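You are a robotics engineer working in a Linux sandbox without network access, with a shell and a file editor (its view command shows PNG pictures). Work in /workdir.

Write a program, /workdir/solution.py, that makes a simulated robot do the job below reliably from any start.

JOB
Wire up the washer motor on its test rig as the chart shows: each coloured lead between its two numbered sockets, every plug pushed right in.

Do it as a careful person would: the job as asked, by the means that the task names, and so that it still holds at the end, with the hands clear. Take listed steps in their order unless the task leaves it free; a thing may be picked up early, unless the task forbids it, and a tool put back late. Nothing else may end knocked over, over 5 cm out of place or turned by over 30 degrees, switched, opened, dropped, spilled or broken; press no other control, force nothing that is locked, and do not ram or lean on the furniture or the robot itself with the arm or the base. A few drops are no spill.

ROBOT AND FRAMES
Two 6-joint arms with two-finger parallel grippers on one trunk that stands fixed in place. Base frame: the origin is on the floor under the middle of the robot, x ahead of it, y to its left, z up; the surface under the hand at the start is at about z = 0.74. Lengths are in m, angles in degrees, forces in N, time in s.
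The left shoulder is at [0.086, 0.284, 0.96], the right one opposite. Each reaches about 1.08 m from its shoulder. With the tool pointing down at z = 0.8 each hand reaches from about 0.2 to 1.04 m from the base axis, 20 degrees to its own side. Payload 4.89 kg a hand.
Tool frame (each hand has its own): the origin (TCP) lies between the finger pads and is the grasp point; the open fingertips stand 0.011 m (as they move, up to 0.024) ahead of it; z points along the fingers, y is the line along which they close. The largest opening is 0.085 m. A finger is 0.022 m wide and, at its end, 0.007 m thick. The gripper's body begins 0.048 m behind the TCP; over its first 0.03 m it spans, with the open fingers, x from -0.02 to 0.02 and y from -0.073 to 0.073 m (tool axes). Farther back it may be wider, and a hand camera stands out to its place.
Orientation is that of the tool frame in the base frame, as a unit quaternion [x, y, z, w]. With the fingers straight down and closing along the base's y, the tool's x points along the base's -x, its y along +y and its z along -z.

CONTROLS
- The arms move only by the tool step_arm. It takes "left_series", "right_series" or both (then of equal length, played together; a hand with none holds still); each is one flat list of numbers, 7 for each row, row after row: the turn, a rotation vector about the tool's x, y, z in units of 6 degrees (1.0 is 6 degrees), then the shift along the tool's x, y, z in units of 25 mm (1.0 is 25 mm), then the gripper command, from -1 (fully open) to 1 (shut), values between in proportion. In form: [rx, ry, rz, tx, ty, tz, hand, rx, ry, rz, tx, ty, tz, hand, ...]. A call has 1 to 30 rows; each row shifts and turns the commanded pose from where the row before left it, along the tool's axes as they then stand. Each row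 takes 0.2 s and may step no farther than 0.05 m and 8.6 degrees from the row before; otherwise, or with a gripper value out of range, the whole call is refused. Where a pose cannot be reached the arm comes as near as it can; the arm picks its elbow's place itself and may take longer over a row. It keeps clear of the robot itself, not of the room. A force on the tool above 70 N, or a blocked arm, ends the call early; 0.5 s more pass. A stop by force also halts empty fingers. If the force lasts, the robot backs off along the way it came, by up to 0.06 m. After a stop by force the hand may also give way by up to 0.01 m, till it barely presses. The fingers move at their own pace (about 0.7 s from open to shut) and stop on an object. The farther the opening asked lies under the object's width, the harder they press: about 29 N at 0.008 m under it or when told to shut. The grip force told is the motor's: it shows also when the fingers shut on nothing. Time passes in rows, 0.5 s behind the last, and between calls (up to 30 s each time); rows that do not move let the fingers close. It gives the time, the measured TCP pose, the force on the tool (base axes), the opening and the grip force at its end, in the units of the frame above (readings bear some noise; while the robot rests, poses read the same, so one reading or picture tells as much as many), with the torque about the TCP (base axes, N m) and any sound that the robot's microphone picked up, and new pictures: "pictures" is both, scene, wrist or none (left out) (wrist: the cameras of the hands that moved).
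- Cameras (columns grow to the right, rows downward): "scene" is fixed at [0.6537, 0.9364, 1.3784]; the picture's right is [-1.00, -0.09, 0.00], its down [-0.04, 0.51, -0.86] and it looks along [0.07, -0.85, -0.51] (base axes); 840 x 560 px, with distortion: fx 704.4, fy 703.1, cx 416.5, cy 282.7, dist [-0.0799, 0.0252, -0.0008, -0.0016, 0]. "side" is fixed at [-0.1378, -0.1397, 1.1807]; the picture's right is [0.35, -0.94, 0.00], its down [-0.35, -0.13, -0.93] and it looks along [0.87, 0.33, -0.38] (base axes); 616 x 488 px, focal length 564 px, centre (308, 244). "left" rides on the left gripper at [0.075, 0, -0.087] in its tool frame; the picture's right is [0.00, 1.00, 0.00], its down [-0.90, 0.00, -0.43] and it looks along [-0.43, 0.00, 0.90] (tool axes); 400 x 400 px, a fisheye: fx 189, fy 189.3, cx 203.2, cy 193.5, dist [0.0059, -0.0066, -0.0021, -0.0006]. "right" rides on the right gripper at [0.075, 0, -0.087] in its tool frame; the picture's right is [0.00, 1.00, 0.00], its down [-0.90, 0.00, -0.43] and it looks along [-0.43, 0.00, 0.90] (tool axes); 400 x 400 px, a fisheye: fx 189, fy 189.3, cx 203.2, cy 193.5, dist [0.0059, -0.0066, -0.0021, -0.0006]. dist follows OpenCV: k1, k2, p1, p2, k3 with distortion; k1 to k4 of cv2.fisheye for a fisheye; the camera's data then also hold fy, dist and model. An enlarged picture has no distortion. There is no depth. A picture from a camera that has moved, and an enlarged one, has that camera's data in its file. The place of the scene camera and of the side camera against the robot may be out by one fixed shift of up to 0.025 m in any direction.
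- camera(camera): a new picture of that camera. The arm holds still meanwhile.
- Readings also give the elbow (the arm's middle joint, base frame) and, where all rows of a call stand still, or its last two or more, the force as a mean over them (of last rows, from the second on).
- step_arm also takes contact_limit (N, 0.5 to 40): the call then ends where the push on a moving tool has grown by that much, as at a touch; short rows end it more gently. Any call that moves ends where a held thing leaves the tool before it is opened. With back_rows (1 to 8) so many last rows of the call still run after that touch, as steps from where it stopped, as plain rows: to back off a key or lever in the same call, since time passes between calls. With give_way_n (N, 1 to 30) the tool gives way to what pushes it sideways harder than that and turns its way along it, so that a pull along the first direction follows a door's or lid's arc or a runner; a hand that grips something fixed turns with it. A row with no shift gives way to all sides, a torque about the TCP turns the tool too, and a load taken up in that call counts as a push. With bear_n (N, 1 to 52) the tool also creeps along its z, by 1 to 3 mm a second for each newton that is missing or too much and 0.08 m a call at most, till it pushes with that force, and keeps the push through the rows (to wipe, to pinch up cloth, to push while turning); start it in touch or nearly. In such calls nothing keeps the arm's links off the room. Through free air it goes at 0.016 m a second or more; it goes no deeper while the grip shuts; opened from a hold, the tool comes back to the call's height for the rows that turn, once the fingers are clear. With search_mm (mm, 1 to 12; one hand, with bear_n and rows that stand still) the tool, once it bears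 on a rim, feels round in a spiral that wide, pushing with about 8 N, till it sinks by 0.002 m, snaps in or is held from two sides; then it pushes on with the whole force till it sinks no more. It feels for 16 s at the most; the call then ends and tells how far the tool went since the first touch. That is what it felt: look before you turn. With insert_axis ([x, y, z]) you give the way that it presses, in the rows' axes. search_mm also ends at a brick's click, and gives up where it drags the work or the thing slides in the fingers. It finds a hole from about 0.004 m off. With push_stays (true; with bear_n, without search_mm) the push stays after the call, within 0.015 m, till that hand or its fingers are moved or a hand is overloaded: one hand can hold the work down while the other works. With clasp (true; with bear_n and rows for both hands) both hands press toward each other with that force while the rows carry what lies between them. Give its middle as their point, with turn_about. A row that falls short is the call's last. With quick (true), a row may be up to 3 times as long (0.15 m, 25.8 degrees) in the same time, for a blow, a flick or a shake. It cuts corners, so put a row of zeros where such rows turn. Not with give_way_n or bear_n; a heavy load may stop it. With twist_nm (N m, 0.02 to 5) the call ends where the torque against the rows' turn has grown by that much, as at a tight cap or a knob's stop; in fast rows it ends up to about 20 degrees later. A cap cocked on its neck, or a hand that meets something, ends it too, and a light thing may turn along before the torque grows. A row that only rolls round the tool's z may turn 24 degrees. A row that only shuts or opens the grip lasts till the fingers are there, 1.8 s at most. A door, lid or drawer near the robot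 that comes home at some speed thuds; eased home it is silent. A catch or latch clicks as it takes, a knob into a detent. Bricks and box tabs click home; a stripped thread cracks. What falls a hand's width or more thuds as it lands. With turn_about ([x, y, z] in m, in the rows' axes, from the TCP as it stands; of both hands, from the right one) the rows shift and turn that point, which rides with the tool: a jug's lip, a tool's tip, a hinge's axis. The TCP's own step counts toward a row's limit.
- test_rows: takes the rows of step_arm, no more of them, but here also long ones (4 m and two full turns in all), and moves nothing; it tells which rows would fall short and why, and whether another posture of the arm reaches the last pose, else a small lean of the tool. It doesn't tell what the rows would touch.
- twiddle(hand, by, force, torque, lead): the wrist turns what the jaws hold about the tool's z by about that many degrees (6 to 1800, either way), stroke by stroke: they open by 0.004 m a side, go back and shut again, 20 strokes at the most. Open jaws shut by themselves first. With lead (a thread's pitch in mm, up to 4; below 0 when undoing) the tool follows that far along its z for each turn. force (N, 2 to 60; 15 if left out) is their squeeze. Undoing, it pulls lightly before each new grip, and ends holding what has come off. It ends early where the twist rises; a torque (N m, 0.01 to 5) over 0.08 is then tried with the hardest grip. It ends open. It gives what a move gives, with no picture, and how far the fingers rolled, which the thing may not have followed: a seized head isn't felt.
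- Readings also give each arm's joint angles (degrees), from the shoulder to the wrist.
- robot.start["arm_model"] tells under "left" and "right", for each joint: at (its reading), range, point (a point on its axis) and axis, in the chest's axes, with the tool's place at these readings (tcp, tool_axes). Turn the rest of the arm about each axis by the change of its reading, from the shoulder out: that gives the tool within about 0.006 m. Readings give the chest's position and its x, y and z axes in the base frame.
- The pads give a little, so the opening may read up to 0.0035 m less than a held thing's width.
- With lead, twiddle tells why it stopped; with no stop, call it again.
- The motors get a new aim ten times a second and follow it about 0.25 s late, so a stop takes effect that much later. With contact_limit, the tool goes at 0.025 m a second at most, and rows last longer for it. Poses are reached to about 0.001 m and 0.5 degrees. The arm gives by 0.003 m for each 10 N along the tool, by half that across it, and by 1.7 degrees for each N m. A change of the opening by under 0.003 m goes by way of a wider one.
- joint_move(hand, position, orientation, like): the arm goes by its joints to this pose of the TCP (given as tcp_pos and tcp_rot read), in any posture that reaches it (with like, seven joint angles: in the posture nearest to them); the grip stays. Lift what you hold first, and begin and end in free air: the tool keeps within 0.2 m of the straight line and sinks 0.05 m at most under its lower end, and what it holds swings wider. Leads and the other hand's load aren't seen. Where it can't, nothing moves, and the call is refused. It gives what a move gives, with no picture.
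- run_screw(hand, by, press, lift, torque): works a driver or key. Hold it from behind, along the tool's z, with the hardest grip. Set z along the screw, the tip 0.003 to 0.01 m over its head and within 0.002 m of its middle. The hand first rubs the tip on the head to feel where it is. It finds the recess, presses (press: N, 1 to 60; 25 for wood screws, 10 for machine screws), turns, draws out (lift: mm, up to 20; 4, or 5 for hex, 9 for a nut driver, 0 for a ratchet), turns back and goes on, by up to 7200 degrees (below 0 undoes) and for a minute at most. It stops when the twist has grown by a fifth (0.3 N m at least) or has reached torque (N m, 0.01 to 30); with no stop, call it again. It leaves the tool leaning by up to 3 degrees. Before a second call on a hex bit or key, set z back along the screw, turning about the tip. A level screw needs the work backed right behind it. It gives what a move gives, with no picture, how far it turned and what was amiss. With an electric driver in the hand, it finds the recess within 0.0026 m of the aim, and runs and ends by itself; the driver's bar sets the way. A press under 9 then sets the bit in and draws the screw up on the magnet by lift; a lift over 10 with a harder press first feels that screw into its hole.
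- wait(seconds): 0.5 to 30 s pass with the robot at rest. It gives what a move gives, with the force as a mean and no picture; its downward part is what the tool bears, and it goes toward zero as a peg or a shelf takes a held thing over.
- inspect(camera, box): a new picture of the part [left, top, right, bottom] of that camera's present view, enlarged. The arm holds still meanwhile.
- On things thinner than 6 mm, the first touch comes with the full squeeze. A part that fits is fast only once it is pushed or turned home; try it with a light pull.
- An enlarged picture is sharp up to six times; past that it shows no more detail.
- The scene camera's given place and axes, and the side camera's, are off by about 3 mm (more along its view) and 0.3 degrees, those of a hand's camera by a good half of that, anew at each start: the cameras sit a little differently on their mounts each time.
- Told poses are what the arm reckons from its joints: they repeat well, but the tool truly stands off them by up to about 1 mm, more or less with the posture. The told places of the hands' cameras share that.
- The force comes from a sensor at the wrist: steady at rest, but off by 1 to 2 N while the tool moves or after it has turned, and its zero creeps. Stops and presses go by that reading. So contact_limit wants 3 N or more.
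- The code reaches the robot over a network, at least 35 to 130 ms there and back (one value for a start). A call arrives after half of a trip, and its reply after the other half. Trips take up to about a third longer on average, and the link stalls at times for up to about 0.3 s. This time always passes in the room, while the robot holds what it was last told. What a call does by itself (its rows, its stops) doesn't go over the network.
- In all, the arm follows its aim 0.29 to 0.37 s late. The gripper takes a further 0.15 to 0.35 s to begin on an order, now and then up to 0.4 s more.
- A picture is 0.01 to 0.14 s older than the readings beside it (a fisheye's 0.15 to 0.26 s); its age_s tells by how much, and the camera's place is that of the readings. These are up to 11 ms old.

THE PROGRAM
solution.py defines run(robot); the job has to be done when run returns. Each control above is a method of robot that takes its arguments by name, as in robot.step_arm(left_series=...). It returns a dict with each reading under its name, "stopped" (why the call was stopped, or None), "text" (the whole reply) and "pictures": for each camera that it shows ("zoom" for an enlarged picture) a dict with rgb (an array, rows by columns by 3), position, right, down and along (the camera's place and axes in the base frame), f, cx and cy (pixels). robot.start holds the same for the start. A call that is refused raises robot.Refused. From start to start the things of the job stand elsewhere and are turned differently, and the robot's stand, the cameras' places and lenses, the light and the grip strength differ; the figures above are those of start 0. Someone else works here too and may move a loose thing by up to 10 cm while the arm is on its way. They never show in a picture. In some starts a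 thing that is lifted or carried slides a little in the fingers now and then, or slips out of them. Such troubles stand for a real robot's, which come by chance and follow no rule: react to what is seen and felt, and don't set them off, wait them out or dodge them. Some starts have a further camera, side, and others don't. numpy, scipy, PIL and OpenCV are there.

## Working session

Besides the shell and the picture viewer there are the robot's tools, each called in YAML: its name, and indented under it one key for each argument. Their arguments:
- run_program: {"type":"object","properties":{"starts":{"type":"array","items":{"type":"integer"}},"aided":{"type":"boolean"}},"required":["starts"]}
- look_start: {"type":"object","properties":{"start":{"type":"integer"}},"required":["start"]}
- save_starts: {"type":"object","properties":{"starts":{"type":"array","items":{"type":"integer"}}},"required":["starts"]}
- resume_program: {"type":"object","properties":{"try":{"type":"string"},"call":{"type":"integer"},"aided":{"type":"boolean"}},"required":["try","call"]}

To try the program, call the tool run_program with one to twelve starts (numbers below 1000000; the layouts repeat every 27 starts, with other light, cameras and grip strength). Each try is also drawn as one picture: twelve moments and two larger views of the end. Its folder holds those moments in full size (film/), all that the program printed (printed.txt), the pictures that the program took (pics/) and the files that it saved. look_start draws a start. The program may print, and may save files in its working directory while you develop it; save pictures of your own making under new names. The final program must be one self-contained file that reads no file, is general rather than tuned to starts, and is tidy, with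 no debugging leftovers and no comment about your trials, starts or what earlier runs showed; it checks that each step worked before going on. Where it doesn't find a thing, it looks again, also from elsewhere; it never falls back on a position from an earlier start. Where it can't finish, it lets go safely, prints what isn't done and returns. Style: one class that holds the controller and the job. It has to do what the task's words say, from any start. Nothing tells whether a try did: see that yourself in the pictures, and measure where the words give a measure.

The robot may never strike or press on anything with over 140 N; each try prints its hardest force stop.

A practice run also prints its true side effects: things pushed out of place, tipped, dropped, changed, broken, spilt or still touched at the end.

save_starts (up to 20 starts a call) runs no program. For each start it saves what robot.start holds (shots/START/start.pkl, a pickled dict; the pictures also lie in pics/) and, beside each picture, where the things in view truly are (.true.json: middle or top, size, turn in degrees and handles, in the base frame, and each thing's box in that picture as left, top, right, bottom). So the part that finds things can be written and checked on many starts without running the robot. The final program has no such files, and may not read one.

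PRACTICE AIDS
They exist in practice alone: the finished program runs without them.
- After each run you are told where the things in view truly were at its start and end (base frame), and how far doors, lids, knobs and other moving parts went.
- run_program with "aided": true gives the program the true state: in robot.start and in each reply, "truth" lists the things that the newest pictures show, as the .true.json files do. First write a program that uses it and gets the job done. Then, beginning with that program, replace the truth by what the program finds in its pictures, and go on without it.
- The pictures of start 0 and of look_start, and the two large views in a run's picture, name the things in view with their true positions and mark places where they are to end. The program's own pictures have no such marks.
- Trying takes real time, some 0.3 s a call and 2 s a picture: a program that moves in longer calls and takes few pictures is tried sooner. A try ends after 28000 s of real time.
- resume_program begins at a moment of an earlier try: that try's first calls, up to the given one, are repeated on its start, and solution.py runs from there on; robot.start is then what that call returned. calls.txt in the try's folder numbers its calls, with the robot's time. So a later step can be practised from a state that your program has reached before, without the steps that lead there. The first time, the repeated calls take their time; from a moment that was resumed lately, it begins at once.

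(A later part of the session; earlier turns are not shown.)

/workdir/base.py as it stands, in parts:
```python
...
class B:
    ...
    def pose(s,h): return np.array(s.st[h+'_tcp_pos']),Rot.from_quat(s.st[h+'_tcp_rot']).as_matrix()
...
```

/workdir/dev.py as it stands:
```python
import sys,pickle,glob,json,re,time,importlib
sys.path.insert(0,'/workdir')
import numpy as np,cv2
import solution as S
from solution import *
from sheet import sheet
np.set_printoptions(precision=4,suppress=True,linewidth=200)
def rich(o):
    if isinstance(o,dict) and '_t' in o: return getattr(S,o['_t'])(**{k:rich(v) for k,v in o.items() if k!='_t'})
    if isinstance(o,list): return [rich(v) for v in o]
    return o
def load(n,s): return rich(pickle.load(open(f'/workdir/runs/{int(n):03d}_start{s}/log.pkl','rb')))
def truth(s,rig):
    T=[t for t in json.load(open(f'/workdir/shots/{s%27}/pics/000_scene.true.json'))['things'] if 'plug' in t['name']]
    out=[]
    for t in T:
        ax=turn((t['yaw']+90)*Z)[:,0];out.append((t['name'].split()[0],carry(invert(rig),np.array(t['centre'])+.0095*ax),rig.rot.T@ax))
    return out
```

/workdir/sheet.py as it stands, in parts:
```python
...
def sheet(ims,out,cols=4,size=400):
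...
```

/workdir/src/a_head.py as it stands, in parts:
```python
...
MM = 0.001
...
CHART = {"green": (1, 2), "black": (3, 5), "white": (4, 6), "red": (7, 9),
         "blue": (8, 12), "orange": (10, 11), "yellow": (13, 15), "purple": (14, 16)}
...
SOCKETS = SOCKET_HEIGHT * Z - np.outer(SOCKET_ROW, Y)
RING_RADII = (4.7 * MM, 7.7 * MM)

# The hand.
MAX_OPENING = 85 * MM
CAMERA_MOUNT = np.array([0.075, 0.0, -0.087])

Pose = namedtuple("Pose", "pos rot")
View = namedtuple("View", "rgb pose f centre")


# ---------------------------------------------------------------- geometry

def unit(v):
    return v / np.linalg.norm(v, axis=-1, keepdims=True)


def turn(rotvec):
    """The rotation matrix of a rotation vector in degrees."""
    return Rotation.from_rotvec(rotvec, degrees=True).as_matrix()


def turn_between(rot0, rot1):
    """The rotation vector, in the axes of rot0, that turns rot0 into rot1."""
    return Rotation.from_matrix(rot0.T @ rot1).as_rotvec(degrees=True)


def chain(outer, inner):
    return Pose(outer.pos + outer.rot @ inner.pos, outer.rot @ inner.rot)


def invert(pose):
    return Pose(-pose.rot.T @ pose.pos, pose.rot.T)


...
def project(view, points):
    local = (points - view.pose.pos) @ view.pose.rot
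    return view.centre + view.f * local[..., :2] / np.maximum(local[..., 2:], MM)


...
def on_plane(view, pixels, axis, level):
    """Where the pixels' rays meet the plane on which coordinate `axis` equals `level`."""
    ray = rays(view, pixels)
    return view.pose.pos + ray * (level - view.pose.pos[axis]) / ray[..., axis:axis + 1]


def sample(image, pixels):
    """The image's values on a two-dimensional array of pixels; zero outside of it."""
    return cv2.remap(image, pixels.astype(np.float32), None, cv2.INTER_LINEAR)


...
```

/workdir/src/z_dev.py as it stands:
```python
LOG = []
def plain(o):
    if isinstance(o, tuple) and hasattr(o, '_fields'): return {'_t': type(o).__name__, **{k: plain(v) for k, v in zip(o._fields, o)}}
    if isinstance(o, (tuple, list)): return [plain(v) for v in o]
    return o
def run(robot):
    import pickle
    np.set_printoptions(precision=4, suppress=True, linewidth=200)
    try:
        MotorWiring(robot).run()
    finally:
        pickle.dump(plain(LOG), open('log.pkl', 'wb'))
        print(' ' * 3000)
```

```bash
cd /workdir
python3 - <<'E'
s=open('src/a_head.py').read()
s=s.replace('''RING_RADII = (4.7 * MM, 7.7 * MM)

# The hand.
MAX_OPENING = 85 * MM
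CAMERA_MOUNT = np.array([0.075, 0.0, -0.087])

Pose = namedtuple("Pose", "pos rot")
View = namedtuple("View", "rgb pose f centre")
''','''RING_RADII = (4.7 * MM, 7.7 * MM)
# From each x on, the height that the hand stays above: socket boxes, motor, chart.
SKYLINE = ((-0.003, 0.095), (0.06, 0.17), (0.17, 0.30))
BENCH_X, BENCH_Y = (-0.30, 0.0), (-0.68, 0.15)

# A plug, measured along its axis from the barrel's front face.
PIN_LENGTH = 16 * MM
BODY_LENGTH = 35 * MM
PLUG_RADIUS = 5.5 * MM
# Points of its outline: station and radius in mm, and angle from the side toward the front.
BODY_OUTLINE = ((-0.4, 5.9, 60), (-0.4, 5.9, 50), (-0.4, 5.9, 40), (-0.4, 5.9, 30), (-2, 6, 0),
                (-8, 5.4, 0), (-12, 5.4, 0), (-16, 5.4, 0), (-21, 6, 0), (-24, 6, 0),
                (-25, 6, -20), (-25, 6, -35), (-31, 3.4, 0), (-34, 2.95, 0), (-35, 2.8, -30))
PIN_OUTLINE = ((8, 2, 0), (10.5, 2, 0), (13, 2, 0), (15, 1.55, 45), (15.8, 1.1, 80))
HUES = {"red": 1, "orange": 21, "brass": 41, "yellow": 52, "green": 133, "blue": 222, "purple": 268}
PAINTS = (*CHART, "brass")

# The hand, in the tool's frame.
MAX_OPENING = 85 * MM
PICK_OPENING = 18 * MM
FINGER_END = 24 * MM
FINGER_HALF_WIDTH = 11 * MM
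CAMERA_MOUNT = np.array([0.075, 0.0, -0.087])
CAMERA_LEAN = 25.5
HAND_HULL = MM * np.array([(x, side * y, z) for side in (-1, 0, 1) for x, y, z in (
    (-11, 17, 24), (11, 17, 24), (-14, 30, -10), (14, 30, -10), (-20, 45, -25), (20, 45, -25),
    (-20, 65, -60), (20, 65, -60), (-40, 55, -85), (-45, 45, -160), (95, 20, -70))])

Pose = namedtuple("Pose", "pos rot")
View = namedtuple("View", "rgb pose f centre masks contrasts")
Plug = namedtuple("Plug", "colour face axis score")
Grasp = namedtuple("Grasp", "pose clearance")
''')
open('src/a_head.py','w').write(s)
E
cat > src/d_plugs.py <<'E'
# ---------------------------------------------------------------- seeing leads

def ramp(value, zero, one):
    return np.clip((value - zero) / (one - zero), 0, 1).astype(np.float32)


def make_view(rgb, pose, f, centre):
    """A picture with, for each paint, a soft mask and an image in which its edges stand out."""
    smooth = cv2.GaussianBlur(rgb.astype(np.float32), (0, 0), 0.7) + 1
    grey = smooth.mean(axis=2)
    lit = grey >= np.median(grey)
    smooth /= np.median(smooth[lit] / grey[lit, None], axis=0)
    hue, saturation, top = cv2.split(cv2.cvtColor(smooth, cv2.COLOR_RGB2HSV))
    bottom = smooth.min(axis=2)
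    vivid = ramp(saturation, 0.15, 0.4) * ramp(top - bottom, 10, 24)
    nearest = np.argmin([abs((hue - h + 180) % 360 - 180) for h in HUES.values()], axis=0)
    masks = {paint: vivid * (nearest == k) for k, paint in enumerate(HUES)}
    contrasts = dict(masks, white=np.log(bottom) / 0.25, black=-np.log(top) / 0.6,
                     brass=vivid * ramp(abs(hue - 44), 20, 13))
    ground = cv2.medianBlur(np.minimum(grey, 255).astype(np.uint8), 61).astype(np.float32)
    masks["white"] = ramp(bottom / ground, 1.06, 1.18)
    masks["black"] = ramp(top / np.maximum(ground, np.median(grey)), 0.55, 0.4) * (1 - vivid)
    return View(rgb, pose, f, centre, masks, contrasts)


def plug_score(view, colour, faces, axes, slack, pin=True):
    """How well the outline of a plug in each of the poses fits the view, from 0 to 1.

    Compares the picture `slack` inside of the outline with the picture as far outside of it.
    """
    faces, axes = faces[:, None], axes[:, None]
    sight = unit(faces - view.pose.pos)
    side = unit(np.cross(axes, sight))
    ahead = np.cross(sight, side)
    squash = np.sum(axes * sight, axis=2, keepdims=True)
    across = np.cross(axes, side) * np.sign(squash)

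    def outline_score(outline, paint):
        station, radius, angle = np.tile(outline, (2, 1)).T[..., None]
        cos = np.cos(np.radians(angle)) * np.repeat([[1], [-1]], len(outline), axis=0)
        sin = np.sin(np.radians(angle))
        points = faces + MM * (station * axes + radius * (cos * side + sin * across))
        normals = unit(sin * ahead + (abs(squash) + 0.05) * cos * side)
        inner, outer = (sample(view.contrasts[paint], project(view, points + way * slack * normals))
                        for way in (-1, 1))
        return np.tanh(1.5 * (inner - outer)).clip(-0.2).mean(axis=1) / np.tanh(1.5)

    spine = faces - MM * np.arange(3, 38, 4)[:, None] * axes
    body = (0.7 * outline_score(BODY_OUTLINE, colour)
            + 0.3 * sample(view.masks[colour], project(view, spine)).mean(axis=1))
    return 0.7 * body + 0.3 * outline_score(PIN_OUTLINE, "brass") if pin else body


def find_plugs(view, colour):
    """The loose plugs of a colour in one view, taken to lie flat on the bench; the best first."""
    rows, cols = np.mgrid[:view.rgb.shape[0]:2, :view.rgb.shape[1]:2].reshape(2, -1)
    spots = on_plane(view, np.c_[cols, rows], 2, PLUG_RADIUS)
    pixel = (spots - view.pose.pos) @ view.pose.rot[:, 2] / view.f
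    solid = cv2.morphologyEx(view.masks[colour], cv2.MORPH_CLOSE, np.ones((3, 3))) > 0.4
    depth, to_brass = (pixel * cv2.distanceTransform(np.uint8(mask), cv2.DIST_L2, 3)[rows, cols]
                       for mask in (solid, view.contrasts["brass"] < 0.3))
    spots = spots[(depth > 3 * MM) & (to_brass < 25 * MM) & (spots[:, 0] < 0.02)][:1500]
    if not len(spots):
        return []
    angles = np.radians(np.arange(0, 360, 7.5))
    axes = np.c_[np.cos(angles), np.sin(angles), 0 * angles]
    scores = np.array([plug_score(view, colour, spots + 12 * MM * axis, axis[None], 1.5 * MM)
                       for axis in axes])
    plugs = []
    while scores.max() > 0.45 and len(plugs) < 4:
        way, spot = np.unravel_index(scores.argmax(), scores.shape)
        plugs.append(Plug(colour, spots[spot] + 12 * MM * axes[way], axes[way], scores.max()))
        apart = spots - spots[spot]
        along, aside = abs(apart @ axes[way]), abs(apart @ np.cross(Z, axes[way]))
        scores[:, (along < 25 * MM) & (aside < 7 * MM)] = 0
    return plugs


def fit_plug(views, plug, shift_spread, turn_spread, pull=0.0, pin=True):
    """The pose near the plug's that fits all views best, by a cross-entropy search.

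    `pull` is the score lost for each square mm that the plug's middle strays.
    """
    side = unit(np.cross(Z, plug.axis))
    basis = np.array([plug.axis, side, np.cross(plug.axis, side)])

    def judge(p, slack):
        axes = unit(plug.axis + np.radians(p[:, 3:]) @ basis[1:])
        faces = plug.face + p[:, :3] @ basis + 15 * MM * (axes - plug.axis)
        scores = [plug_score(view, plug.colour, faces, axes, slack, pin) for view in views]
        return faces, axes, np.mean(scores, axis=0)

    random = np.random.default_rng(0)
    scale = np.r_[np.broadcast_to(shift_spread, 3), np.broadcast_to(turn_spread, 2)]
    mean, spread = np.zeros(5), np.eye(5)
    finest = max(0.3 * MM, 1.5 * np.linalg.norm(plug.face - views[0].pose.pos) / views[0].f)
    for slack in np.geomspace(1.6 * MM, finest, 12):
        tries = random.multivariate_normal(mean, spread, 500)
        strayed = np.sum((tries * scale)[:, :3] ** 2, axis=1) / MM ** 2
        best = tries[np.argsort(judge(tries * scale, slack)[2] - pull * strayed)[-50:]]
        mean, spread = best.mean(axis=0), np.cov(best.T) + 0.1 * spread
    return Plug(plug.colour, *(value[0] for value in judge(mean[None] * scale, MM)))


def locate_plug(views, plug):
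    """The pose in space of a plug that was found in the first of the views."""
    ends = project(views[0], plug.face + np.outer([12 * MM, -30 * MM], plug.axis))
    heights = np.arange(2, 70, 1.5) * MM
    fronts, backs = np.stack([on_plane(views[0], ends, 2, height) for height in heights], axis=1)
    axes = unit(fronts[:, None] - backs[None]).reshape(-1, 3)
    faces = (fronts[:, None] + backs[None]).reshape(-1, 3) / 2 + 9 * MM * axes
    best = np.argmax(sum(plug_score(view, plug.colour, faces, axes, 1.5 * MM) for view in views))
    return fit_plug(views, plug._replace(face=faces[best], axis=axes[best]), 1.5 * MM, 6)


def carve(views, middle, half_size):
    """The points over the bench that the views agree to be filled, for each paint."""
    side = np.arange(-half_size, half_size, 1.5 * MM)
    heights = np.arange(2, 52, 2) * MM
    grid = np.stack(np.meshgrid(middle[0] + side, middle[1] + side, heights), axis=-1)
    points = grid[grid[..., 0] < -8 * MM]
    votes = np.zeros((len(points), 0), int)
    for view in views:
        layers = [np.full(view.rgb.shape[:2], 0.4)] + [view.masks[paint] for paint in PAINTS]
        labels = np.pad(np.argmax(layers, axis=0), 1, constant_values=-1)
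        cols, rows = np.clip(np.round(project(view, points)) + 1, 0, len(labels) - 1).astype(int).T
        label = labels[rows, cols]
        points, votes = points[label != 0], np.c_[votes, label][label != 0]
    return {paint: points[np.sum(votes == k, axis=1) >= 2] for k, paint in enumerate(PAINTS, 1)}


E
python3 - <<'E'
s=open('/workdir/src/z_dev.py').read()
s=s.replace("def plain(o):\n","def plain(o):\n    if isinstance(o, View): o = o._replace(masks=None, contrasts=None)\n")
open('/workdir/src/z_dev.py','w').write(s)
s=open('/workdir/dev.py').read()
s=s.replace("def rich(o):\n","def rich(o):\n    if isinstance(o,dict) and o.get('_t')=='View': return View(o['rgb'],rich(o['pose']),o['f'],o['centre'],None,None)\n")
s+='''
def full(v): return make_view(*v[:4])
def draw(im,v,p,col=(0,255,255),k=1):
    sight=unit(p.face-v.pose.pos);side=unit(np.cross(p.axis,sight));ac=np.cross(p.axis,side)*np.sign(p.axis@sight)
    for s,r,a in BODY_OUTLINE+PIN_OUTLINE:
        for w in(-1,1):
            q=(project(v,p.face+MM*(s*p.axis+r*(w*np.cos(np.radians(a))*side+np.sin(np.radians(a))*ac)))+.5)*k-.5
            if abs(q).max()<1e4: cv2.circle(im,tuple((q*16).astype(int)),12,col,-1,cv2.LINE_AA,4)
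PAL=np.array([(128,128,128),(0,160,0),(0,0,0),(255,255,255),(255,0,0),(0,0,255),(255,128,0),(255,255,0),(150,0,200),(0,255,255)],np.uint8)
def labels(v): return PAL[np.argmax([np.full((400,400),.4)]+[v.masks[p] for p in PAINTS],0)]
'''
open('/workdir/dev.py','w').write(s)
E
cat src/a_head.py src/b_rings.py src/c_arm.py src/d_plugs.py src/m_stage1.py src/z_dev.py > solution.py
python3 - <<'E'
from dev import *
ims=[]
for s,ks in ((10,(1,3,8)),(13,(1,4,8)),(25,(1,5))):
    L=load(6,s);V=[v for t,v in L if t=='survey'][8:]
    for k in ks:
        t=time.time();v=full(V[k]);im=v.rgb.copy();t1=time.time()
        for c in CHART:
            for p in find_plugs(v,c):
                draw(im,v,p);cv2.putText(im,f'{c[:3]}{p.score:.2f}',tuple(project(v,p.face).astype(int)),0,.4,(255,0,255),1)
        ims+=[(s,im),('',labels(v))]
print(t1-t,time.time()-t1)
sheet(ims,'v/s.png',4,400)
E
```

```text
0.05707859992980957 0.3845200538635254
```

View /workdir/v/s.png

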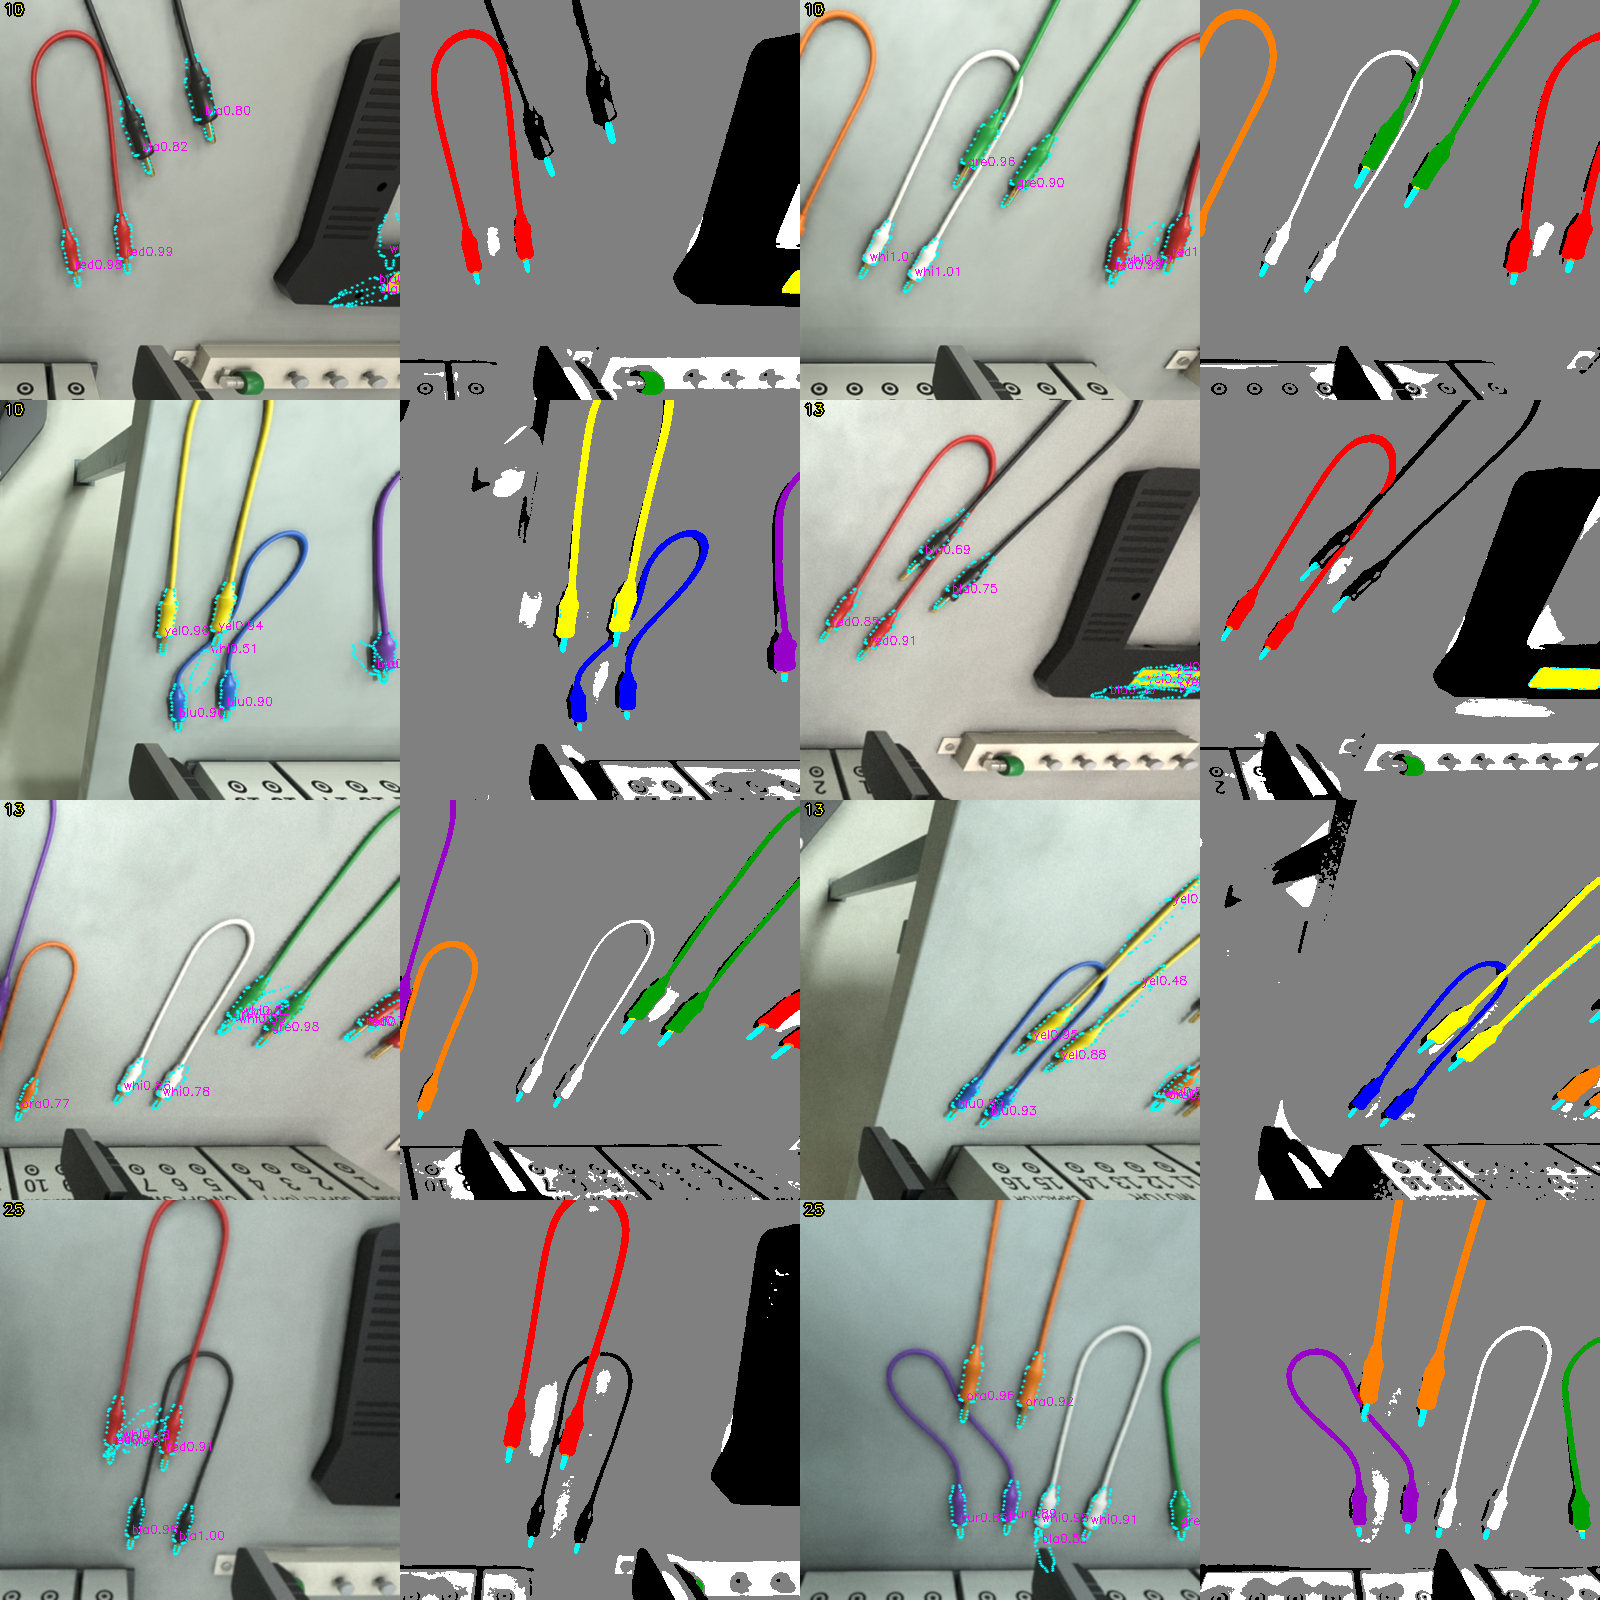

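```bash
cd /workdir && ls -la . src && cat src/a_head.py
```

```text
.:
total 84
drwxr-xr-x  8 agent agent  4096 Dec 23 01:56 .
drwxr-xr-x 22 root  root   4096 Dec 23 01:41 ..
-rw-r--r--  1 agent agent  2672 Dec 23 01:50 base.py
-rw-r--r--  1 agent agent  1658 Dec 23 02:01 dev.py
-rw-r--r--  1 agent agent  1643 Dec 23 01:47 geo.py
-rw-r--r--  1 agent agent   570 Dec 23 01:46 mont.py
drwxr-xr-x  2 agent agent  4096 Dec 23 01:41 pics
drwxr-xr-x 14 agent agent  4096 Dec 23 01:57 runs
-rw-r--r--  1 agent agent  1010 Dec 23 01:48 sheet.py
drwxr-xr-x 29 agent agent  4096 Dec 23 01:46 shots
-rw-r--r--  1 agent agent 22692 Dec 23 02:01 solution.py
drwxr-xr-x  2 agent agent  4096 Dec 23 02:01 src
drwxr-xr-x  3 agent agent  4096 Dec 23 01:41 start0
-rw-r--r--  1 agent agent  1368 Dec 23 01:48 t1.py
drwxr-xr-x  2 agent agent  4096 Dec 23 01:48 v

src:
total 48
drwxr-xr-x 2 agent agent 4096 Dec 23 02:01 .
drwxr-xr-x 8 agent agent 4096 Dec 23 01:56 ..
-rw-r--r-- 1 agent agent 4611 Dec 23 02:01 a_head.py
-rw-r--r-- 1 agent agent 4368 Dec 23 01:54 b_rings.py
-rw-r--r-- 1 agent agent 1411 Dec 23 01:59 c_arm.py
-rw-r--r-- 1 agent agent 7058 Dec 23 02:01 d_plugs.py
-rw-r--r-- 1 agent agent 4700 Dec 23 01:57 m_stage1.py
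-rw-r--r-- 1 agent agent  544 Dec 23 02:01 z_dev.py
"""Wires the washer motor's test rig: eight coloured leads, each between its two sockets.

The left arm does the work and sees with its own hand camera. Once the socket row is found, all
places are in the rig's frame: origin on the bench under socket 1, x into the panel, y to the
left, z up. Lengths are in m and angles in degrees.
"""
from collections import namedtuple
from itertools import combinations, product

import cv2
import numpy as np
from scipy.optimize import least_squares
from scipy.spatial import cKDTree
from scipy.spatial.transform import Rotation

MM = 0.001
X, Y, Z = np.eye(3)

# The wiring chart.
CHART = {"green": (1, 2), "black": (3, 5), "white": (4, 6), "red": (7, 9),
         "blue": (8, 12), "orange": (10, 11), "yellow": (13, 15), "purple": (14, 16)}

# The rig: sockets 1 to 16, each inside a printed dark ring.
BENCH_HEIGHT = 0.74
SOCKET_ROW = MM * np.array([0, 46, 78, 110, 156, 188, 220, 252,
                            298, 330, 376, 408, 440, 472, 518, 550])
SOCKET_HEIGHT = 40 * MM
SOCKETS = SOCKET_HEIGHT * Z - np.outer(SOCKET_ROW, Y)
RING_RADII = (4.7 * MM, 7.7 * MM)
# From each x on, the height that the hand stays above: socket boxes, motor, chart.
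SKYLINE = ((-0.003, 0.095), (0.06, 0.17), (0.17, 0.30))
BENCH_X, BENCH_Y = (-0.30, 0.0), (-0.68, 0.15)

# A plug, measured along its axis from the barrel's front face.
PIN_LENGTH = 16 * MM
BODY_LENGTH = 35 * MM
PLUG_RADIUS = 5.5 * MM
# Points of its outline: station and radius in mm, and angle from the side toward the front.
BODY_OUTLINE = ((-0.4, 5.9, 60), (-0.4, 5.9, 50), (-0.4, 5.9, 40), (-0.4, 5.9, 30), (-2, 6, 0),
                (-8, 5.4, 0), (-12, 5.4, 0), (-16, 5.4, 0), (-21, 6, 0), (-24, 6, 0),
                (-25, 6, -20), (-25, 6, -35), (-31, 3.4, 0), (-34, 2.95, 0), (-35, 2.8, -30))
PIN_OUTLINE = ((8, 2, 0), (10.5, 2, 0), (13, 2, 0), (15, 1.55, 45), (15.8, 1.1, 80))
HUES = {"red": 1, "orange": 21, "brass": 41, "yellow": 52, "green": 133, "blue": 222, "purple": 268}
PAINTS = (*CHART, "brass")

# The hand, in the tool's frame.
MAX_OPENING = 85 * MM
PICK_OPENING = 18 * MM
FINGER_END = 24 * MM
FINGER_HALF_WIDTH = 11 * MM
CAMERA_MOUNT = np.array([0.075, 0.0, -0.087])
CAMERA_LEAN = 25.5
HAND_HULL = MM * np.array([(x, side * y, z) for side in (-1, 0, 1) for x, y, z in (
    (-11, 17, 24), (11, 17, 24), (-14, 30, -10), (14, 30, -10), (-20, 45, -25), (20, 45, -25),
    (-20, 65, -60), (20, 65, -60), (-40, 55, -85), (-45, 45, -160), (95, 20, -70))])

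Pose = namedtuple("Pose", "pos rot")
View = namedtuple("View", "rgb pose f centre masks contrasts")
Plug = namedtuple("Plug", "colour face axis score")
Grasp = namedtuple("Grasp", "pose clearance")


# ---------------------------------------------------------------- geometry

def unit(v):
    return v / np.linalg.norm(v, axis=-1, keepdims=True)


def turn(rotvec):
    """The rotation matrix of a rotation vector in degrees."""
    return Rotation.from_rotvec(rotvec, degrees=True).as_matrix()


def turn_between(rot0, rot1):
    """The rotation vector, in the axes of rot0, that turns rot0 into rot1."""
    return Rotation.from_matrix(rot0.T @ rot1).as_rotvec(degrees=True)


def chain(outer, inner):
    return Pose(outer.pos + outer.rot @ inner.pos, outer.rot @ inner.rot)


def invert(pose):
    return Pose(-pose.rot.T @ pose.pos, pose.rot.T)


def carry(pose, points):
    return points @ pose.rot.T + pose.pos


def heading_of(v):
    return np.degrees(np.arctan2(v[1], v[0]))


def hand_rot(heading, tilt, roll=0.0):
    """Fingers down and leaning forward by tilt, the camera behind them facing the heading."""
    return turn(heading * Z) @ turn(roll * X) @ turn((180 - tilt) * Y)


def project(view, points):
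    local = (points - view.pose.pos) @ view.pose.rot
    return view.centre + view.f * local[..., :2] / np.maximum(local[..., 2:], MM)


def rays(view, pixels):
    flat = (pixels - view.centre) / view.f
    return flat @ view.pose.rot[:, :2].T + view.pose.rot[:, 2]


def on_plane(view, pixels, axis, level):
    """Where the pixels' rays meet the plane on which coordinate `axis` equals `level`."""
    ray = rays(view, pixels)
    return view.pose.pos + ray * (level - view.pose.pos[axis]) / ray[..., axis:axis + 1]


def sample(image, pixels):
    """The image's values on a two-dimensional array of pixels; zero outside of it."""
    return cv2.remap(image, pixels.astype(np.float32), None, cv2.INTER_LINEAR)


def peak_offset(before, at, after):
    """How far the top of the parabola through three samples lies from the middle one."""
    return 0.5 * (after - before) / np.maximum(2 * at - before - after, 1e-9)
```

```bash
cd /workdir && cat src/b_rings.py src/c_arm.py
```

```text
# ---------------------------------------------------------------- seeing sockets

def find_rings(view, panel, half_width, half_height, step, least):
    """Pixels of the socket rings that lie about the middle of an upright panel."""
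    reach = round(10 * MM / step)
    radius = step * np.hypot(*np.mgrid[-reach:reach + 1, -reach:reach + 1])
    ring = np.clip(np.maximum(RING_RADII[0] - radius, radius - RING_RADII[1]) / step, -1, 1)
    ys, zs = (np.arange(-half - 10 * MM, half + 10 * MM, step) for half in (half_width, half_height))
    pixels = project(view, carry(panel, ys[None, :, None] * Y + zs[:, None, None] * Z))
    grey = sample(view.rgb.mean(axis=2).astype(np.float32), pixels)
    match = cv2.matchTemplate(grey, ring.astype(np.float32), cv2.TM_CCOEFF_NORMED)
    whole = cv2.erode(grey, np.ones(ring.shape))[reach:-reach, reach:-reach] > 0
    peaks = (match == cv2.dilate(match, np.ones((reach, reach)))) & (match > least) & whole
    spots = []
    for row, col in np.argwhere(peaks[1:-1, 1:-1]) + 1:
        spots.append([0, ys[col + reach] + step * peak_offset(*match[row, col - 1:col + 2]),
                      zs[row + reach] + step * peak_offset(*match[row - 1:row + 2, col])])
    return project(view, carry(panel, np.reshape(spots, (-1, 3))))


def ring_candidates(view):
    """Places at socket height where the view shows something like a ring, panel unknown."""
    places = []
    for swing, distance in product(range(-30, 31, 15), np.geomspace(0.14, 0.6, 13)):
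        rot = turn((heading_of(view.pose.rot[:, 2]) + swing) * Z)
        middle = view.pose.pos * (X + Y) + distance * rot[:, 0] + SOCKET_HEIGHT * Z
        pixels = find_rings(view, Pose(middle, rot), 0.5, 0.02, MM, 0.62)
        places.extend(on_plane(view, pixels, 2, SOCKET_HEIGHT))
    return places


def match_socket_row(places, eye):
    """The rig's pose from ring candidates seen from the eye, or None if it is in doubt."""
    spots = []
    for place in places:
        if all(np.linalg.norm(place - spot) > 4 * MM for spot in spots):
            spots.append(place)
    if len(spots) < 9:
        return None
    tree, fits = cKDTree(spots), []
    for left, right in combinations(spots, 2):
        if np.cross(left - eye, right - eye)[2] > 0:
            left, right = right, left
        span = np.linalg.norm(right - left)
        spans = SOCKET_ROW[None] - SOCKET_ROW[:, None]
        for i, j in np.argwhere((spans > 0.2) & (abs(spans - span) < 0.04 * span)):
            row = left + np.outer(spans[i] / spans[i, j], right - left)
            fits.append((np.sum(tree.query(row)[0] < 3 * MM), eye + (row - eye) * spans[i, j] / span))
    count, row = max(fits, key=lambda fit: fit[0], default=(0, None))
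    rival = max((n for n, other in fits if np.linalg.norm(other[7] - row[7]) > 0.02), default=0)
    if count < max(9, rival + 2):
        return None
    return Pose(row[0] - SOCKET_HEIGHT * Z, turn((heading_of(row[-1] - row[0]) + 90) * Z))


def sight_sockets(view):
    """The free sockets that a view shows: their indices and their pixels."""
    pixels = find_rings(view, Pose(SOCKETS.mean(axis=0), np.eye(3)), 0.3, 0.01, 0.3 * MM, 0.75)
    miss, index = cKDTree(SOCKETS).query(on_plane(view, pixels, 0, 0.0))
    return index[miss < 0.01], pixels[miss < 0.01]


def adjust(views):
    """Small corrections of the rig's pose and the camera's mount that explain the sockets seen.

    Also gives the set of sockets that were seen and their median miss.
    """
    sightings = [(view, *sight_sockets(view)) for view in views]

    def corrections(p):
        return Pose(p[:3] * MM, turn(p[3] * Z)), Pose(p[4:7] * MM, turn(p[7:]))

    def misses(p):
        rig, mount = corrections(p)
        parts = []
        for view, index, pixels in sightings:
            view, sockets = view._replace(pose=chain(view.pose, mount)), carry(rig, SOCKETS[index])
            depth = (sockets - view.pose.pos) @ view.pose.rot[:, 2:]
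            parts.append((project(view, sockets) - pixels) * depth / view.f)
        return np.concatenate(parts).ravel()

    best = least_squares(lambda p: np.r_[misses(p) / (0.25 * MM), p[4:7] / 1.5, p[7:] / 0.2],
                         np.zeros(10), loss="soft_l1").x
    seen = {i for _, index, _ in sightings for i in index}
    return *corrections(best), seen, np.median(abs(misses(best))) if seen else np.inf


# ---------------------------------------------------------------- the arm's reach

def arm_chain(model, angles):
    """The tool's pose in the chest's frame at these joint angles, and its Jacobian."""
    moved, lines = Pose(np.zeros(3), np.eye(3)), []
    for point, axis, angle in zip(np.array(model["point"]), np.array(model["axis"]),
                                  angles - model["at"]):
        lines.append((carry(moved, point), moved.rot @ axis))
        rot = turn(angle * axis)
        moved = chain(moved, Pose(point - rot @ point, rot))
    tool = chain(moved, Pose(np.array(model["tcp"]), np.transpose(model["tool_axes"])))
    return tool, np.transpose([[*np.cross(axis, tool.pos - point), *axis] for point, axis in lines])


def solve_arm(model, goal):
    """Joint angles for a pose in the chest's frame, clear of the joints' ends, or None."""
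    low, high = np.transpose(model["range"])
    margin = np.minimum(6, high - low)
    angles = np.array(model["at"])
    for _ in range(25):
        tool, jacobian = arm_chain(model, angles)
        miss = np.r_[goal.pos - tool.pos, tool.rot @ np.radians(turn_between(tool.rot, goal.rot))]
        if np.linalg.norm(miss) < MM:
            return angles
        step = np.degrees(np.linalg.lstsq(jacobian, miss, rcond=1e-4)[0])
        angles = np.clip(angles + step * min(1, 25 / abs(step).max()), low + margin, high - margin)
    return None
```

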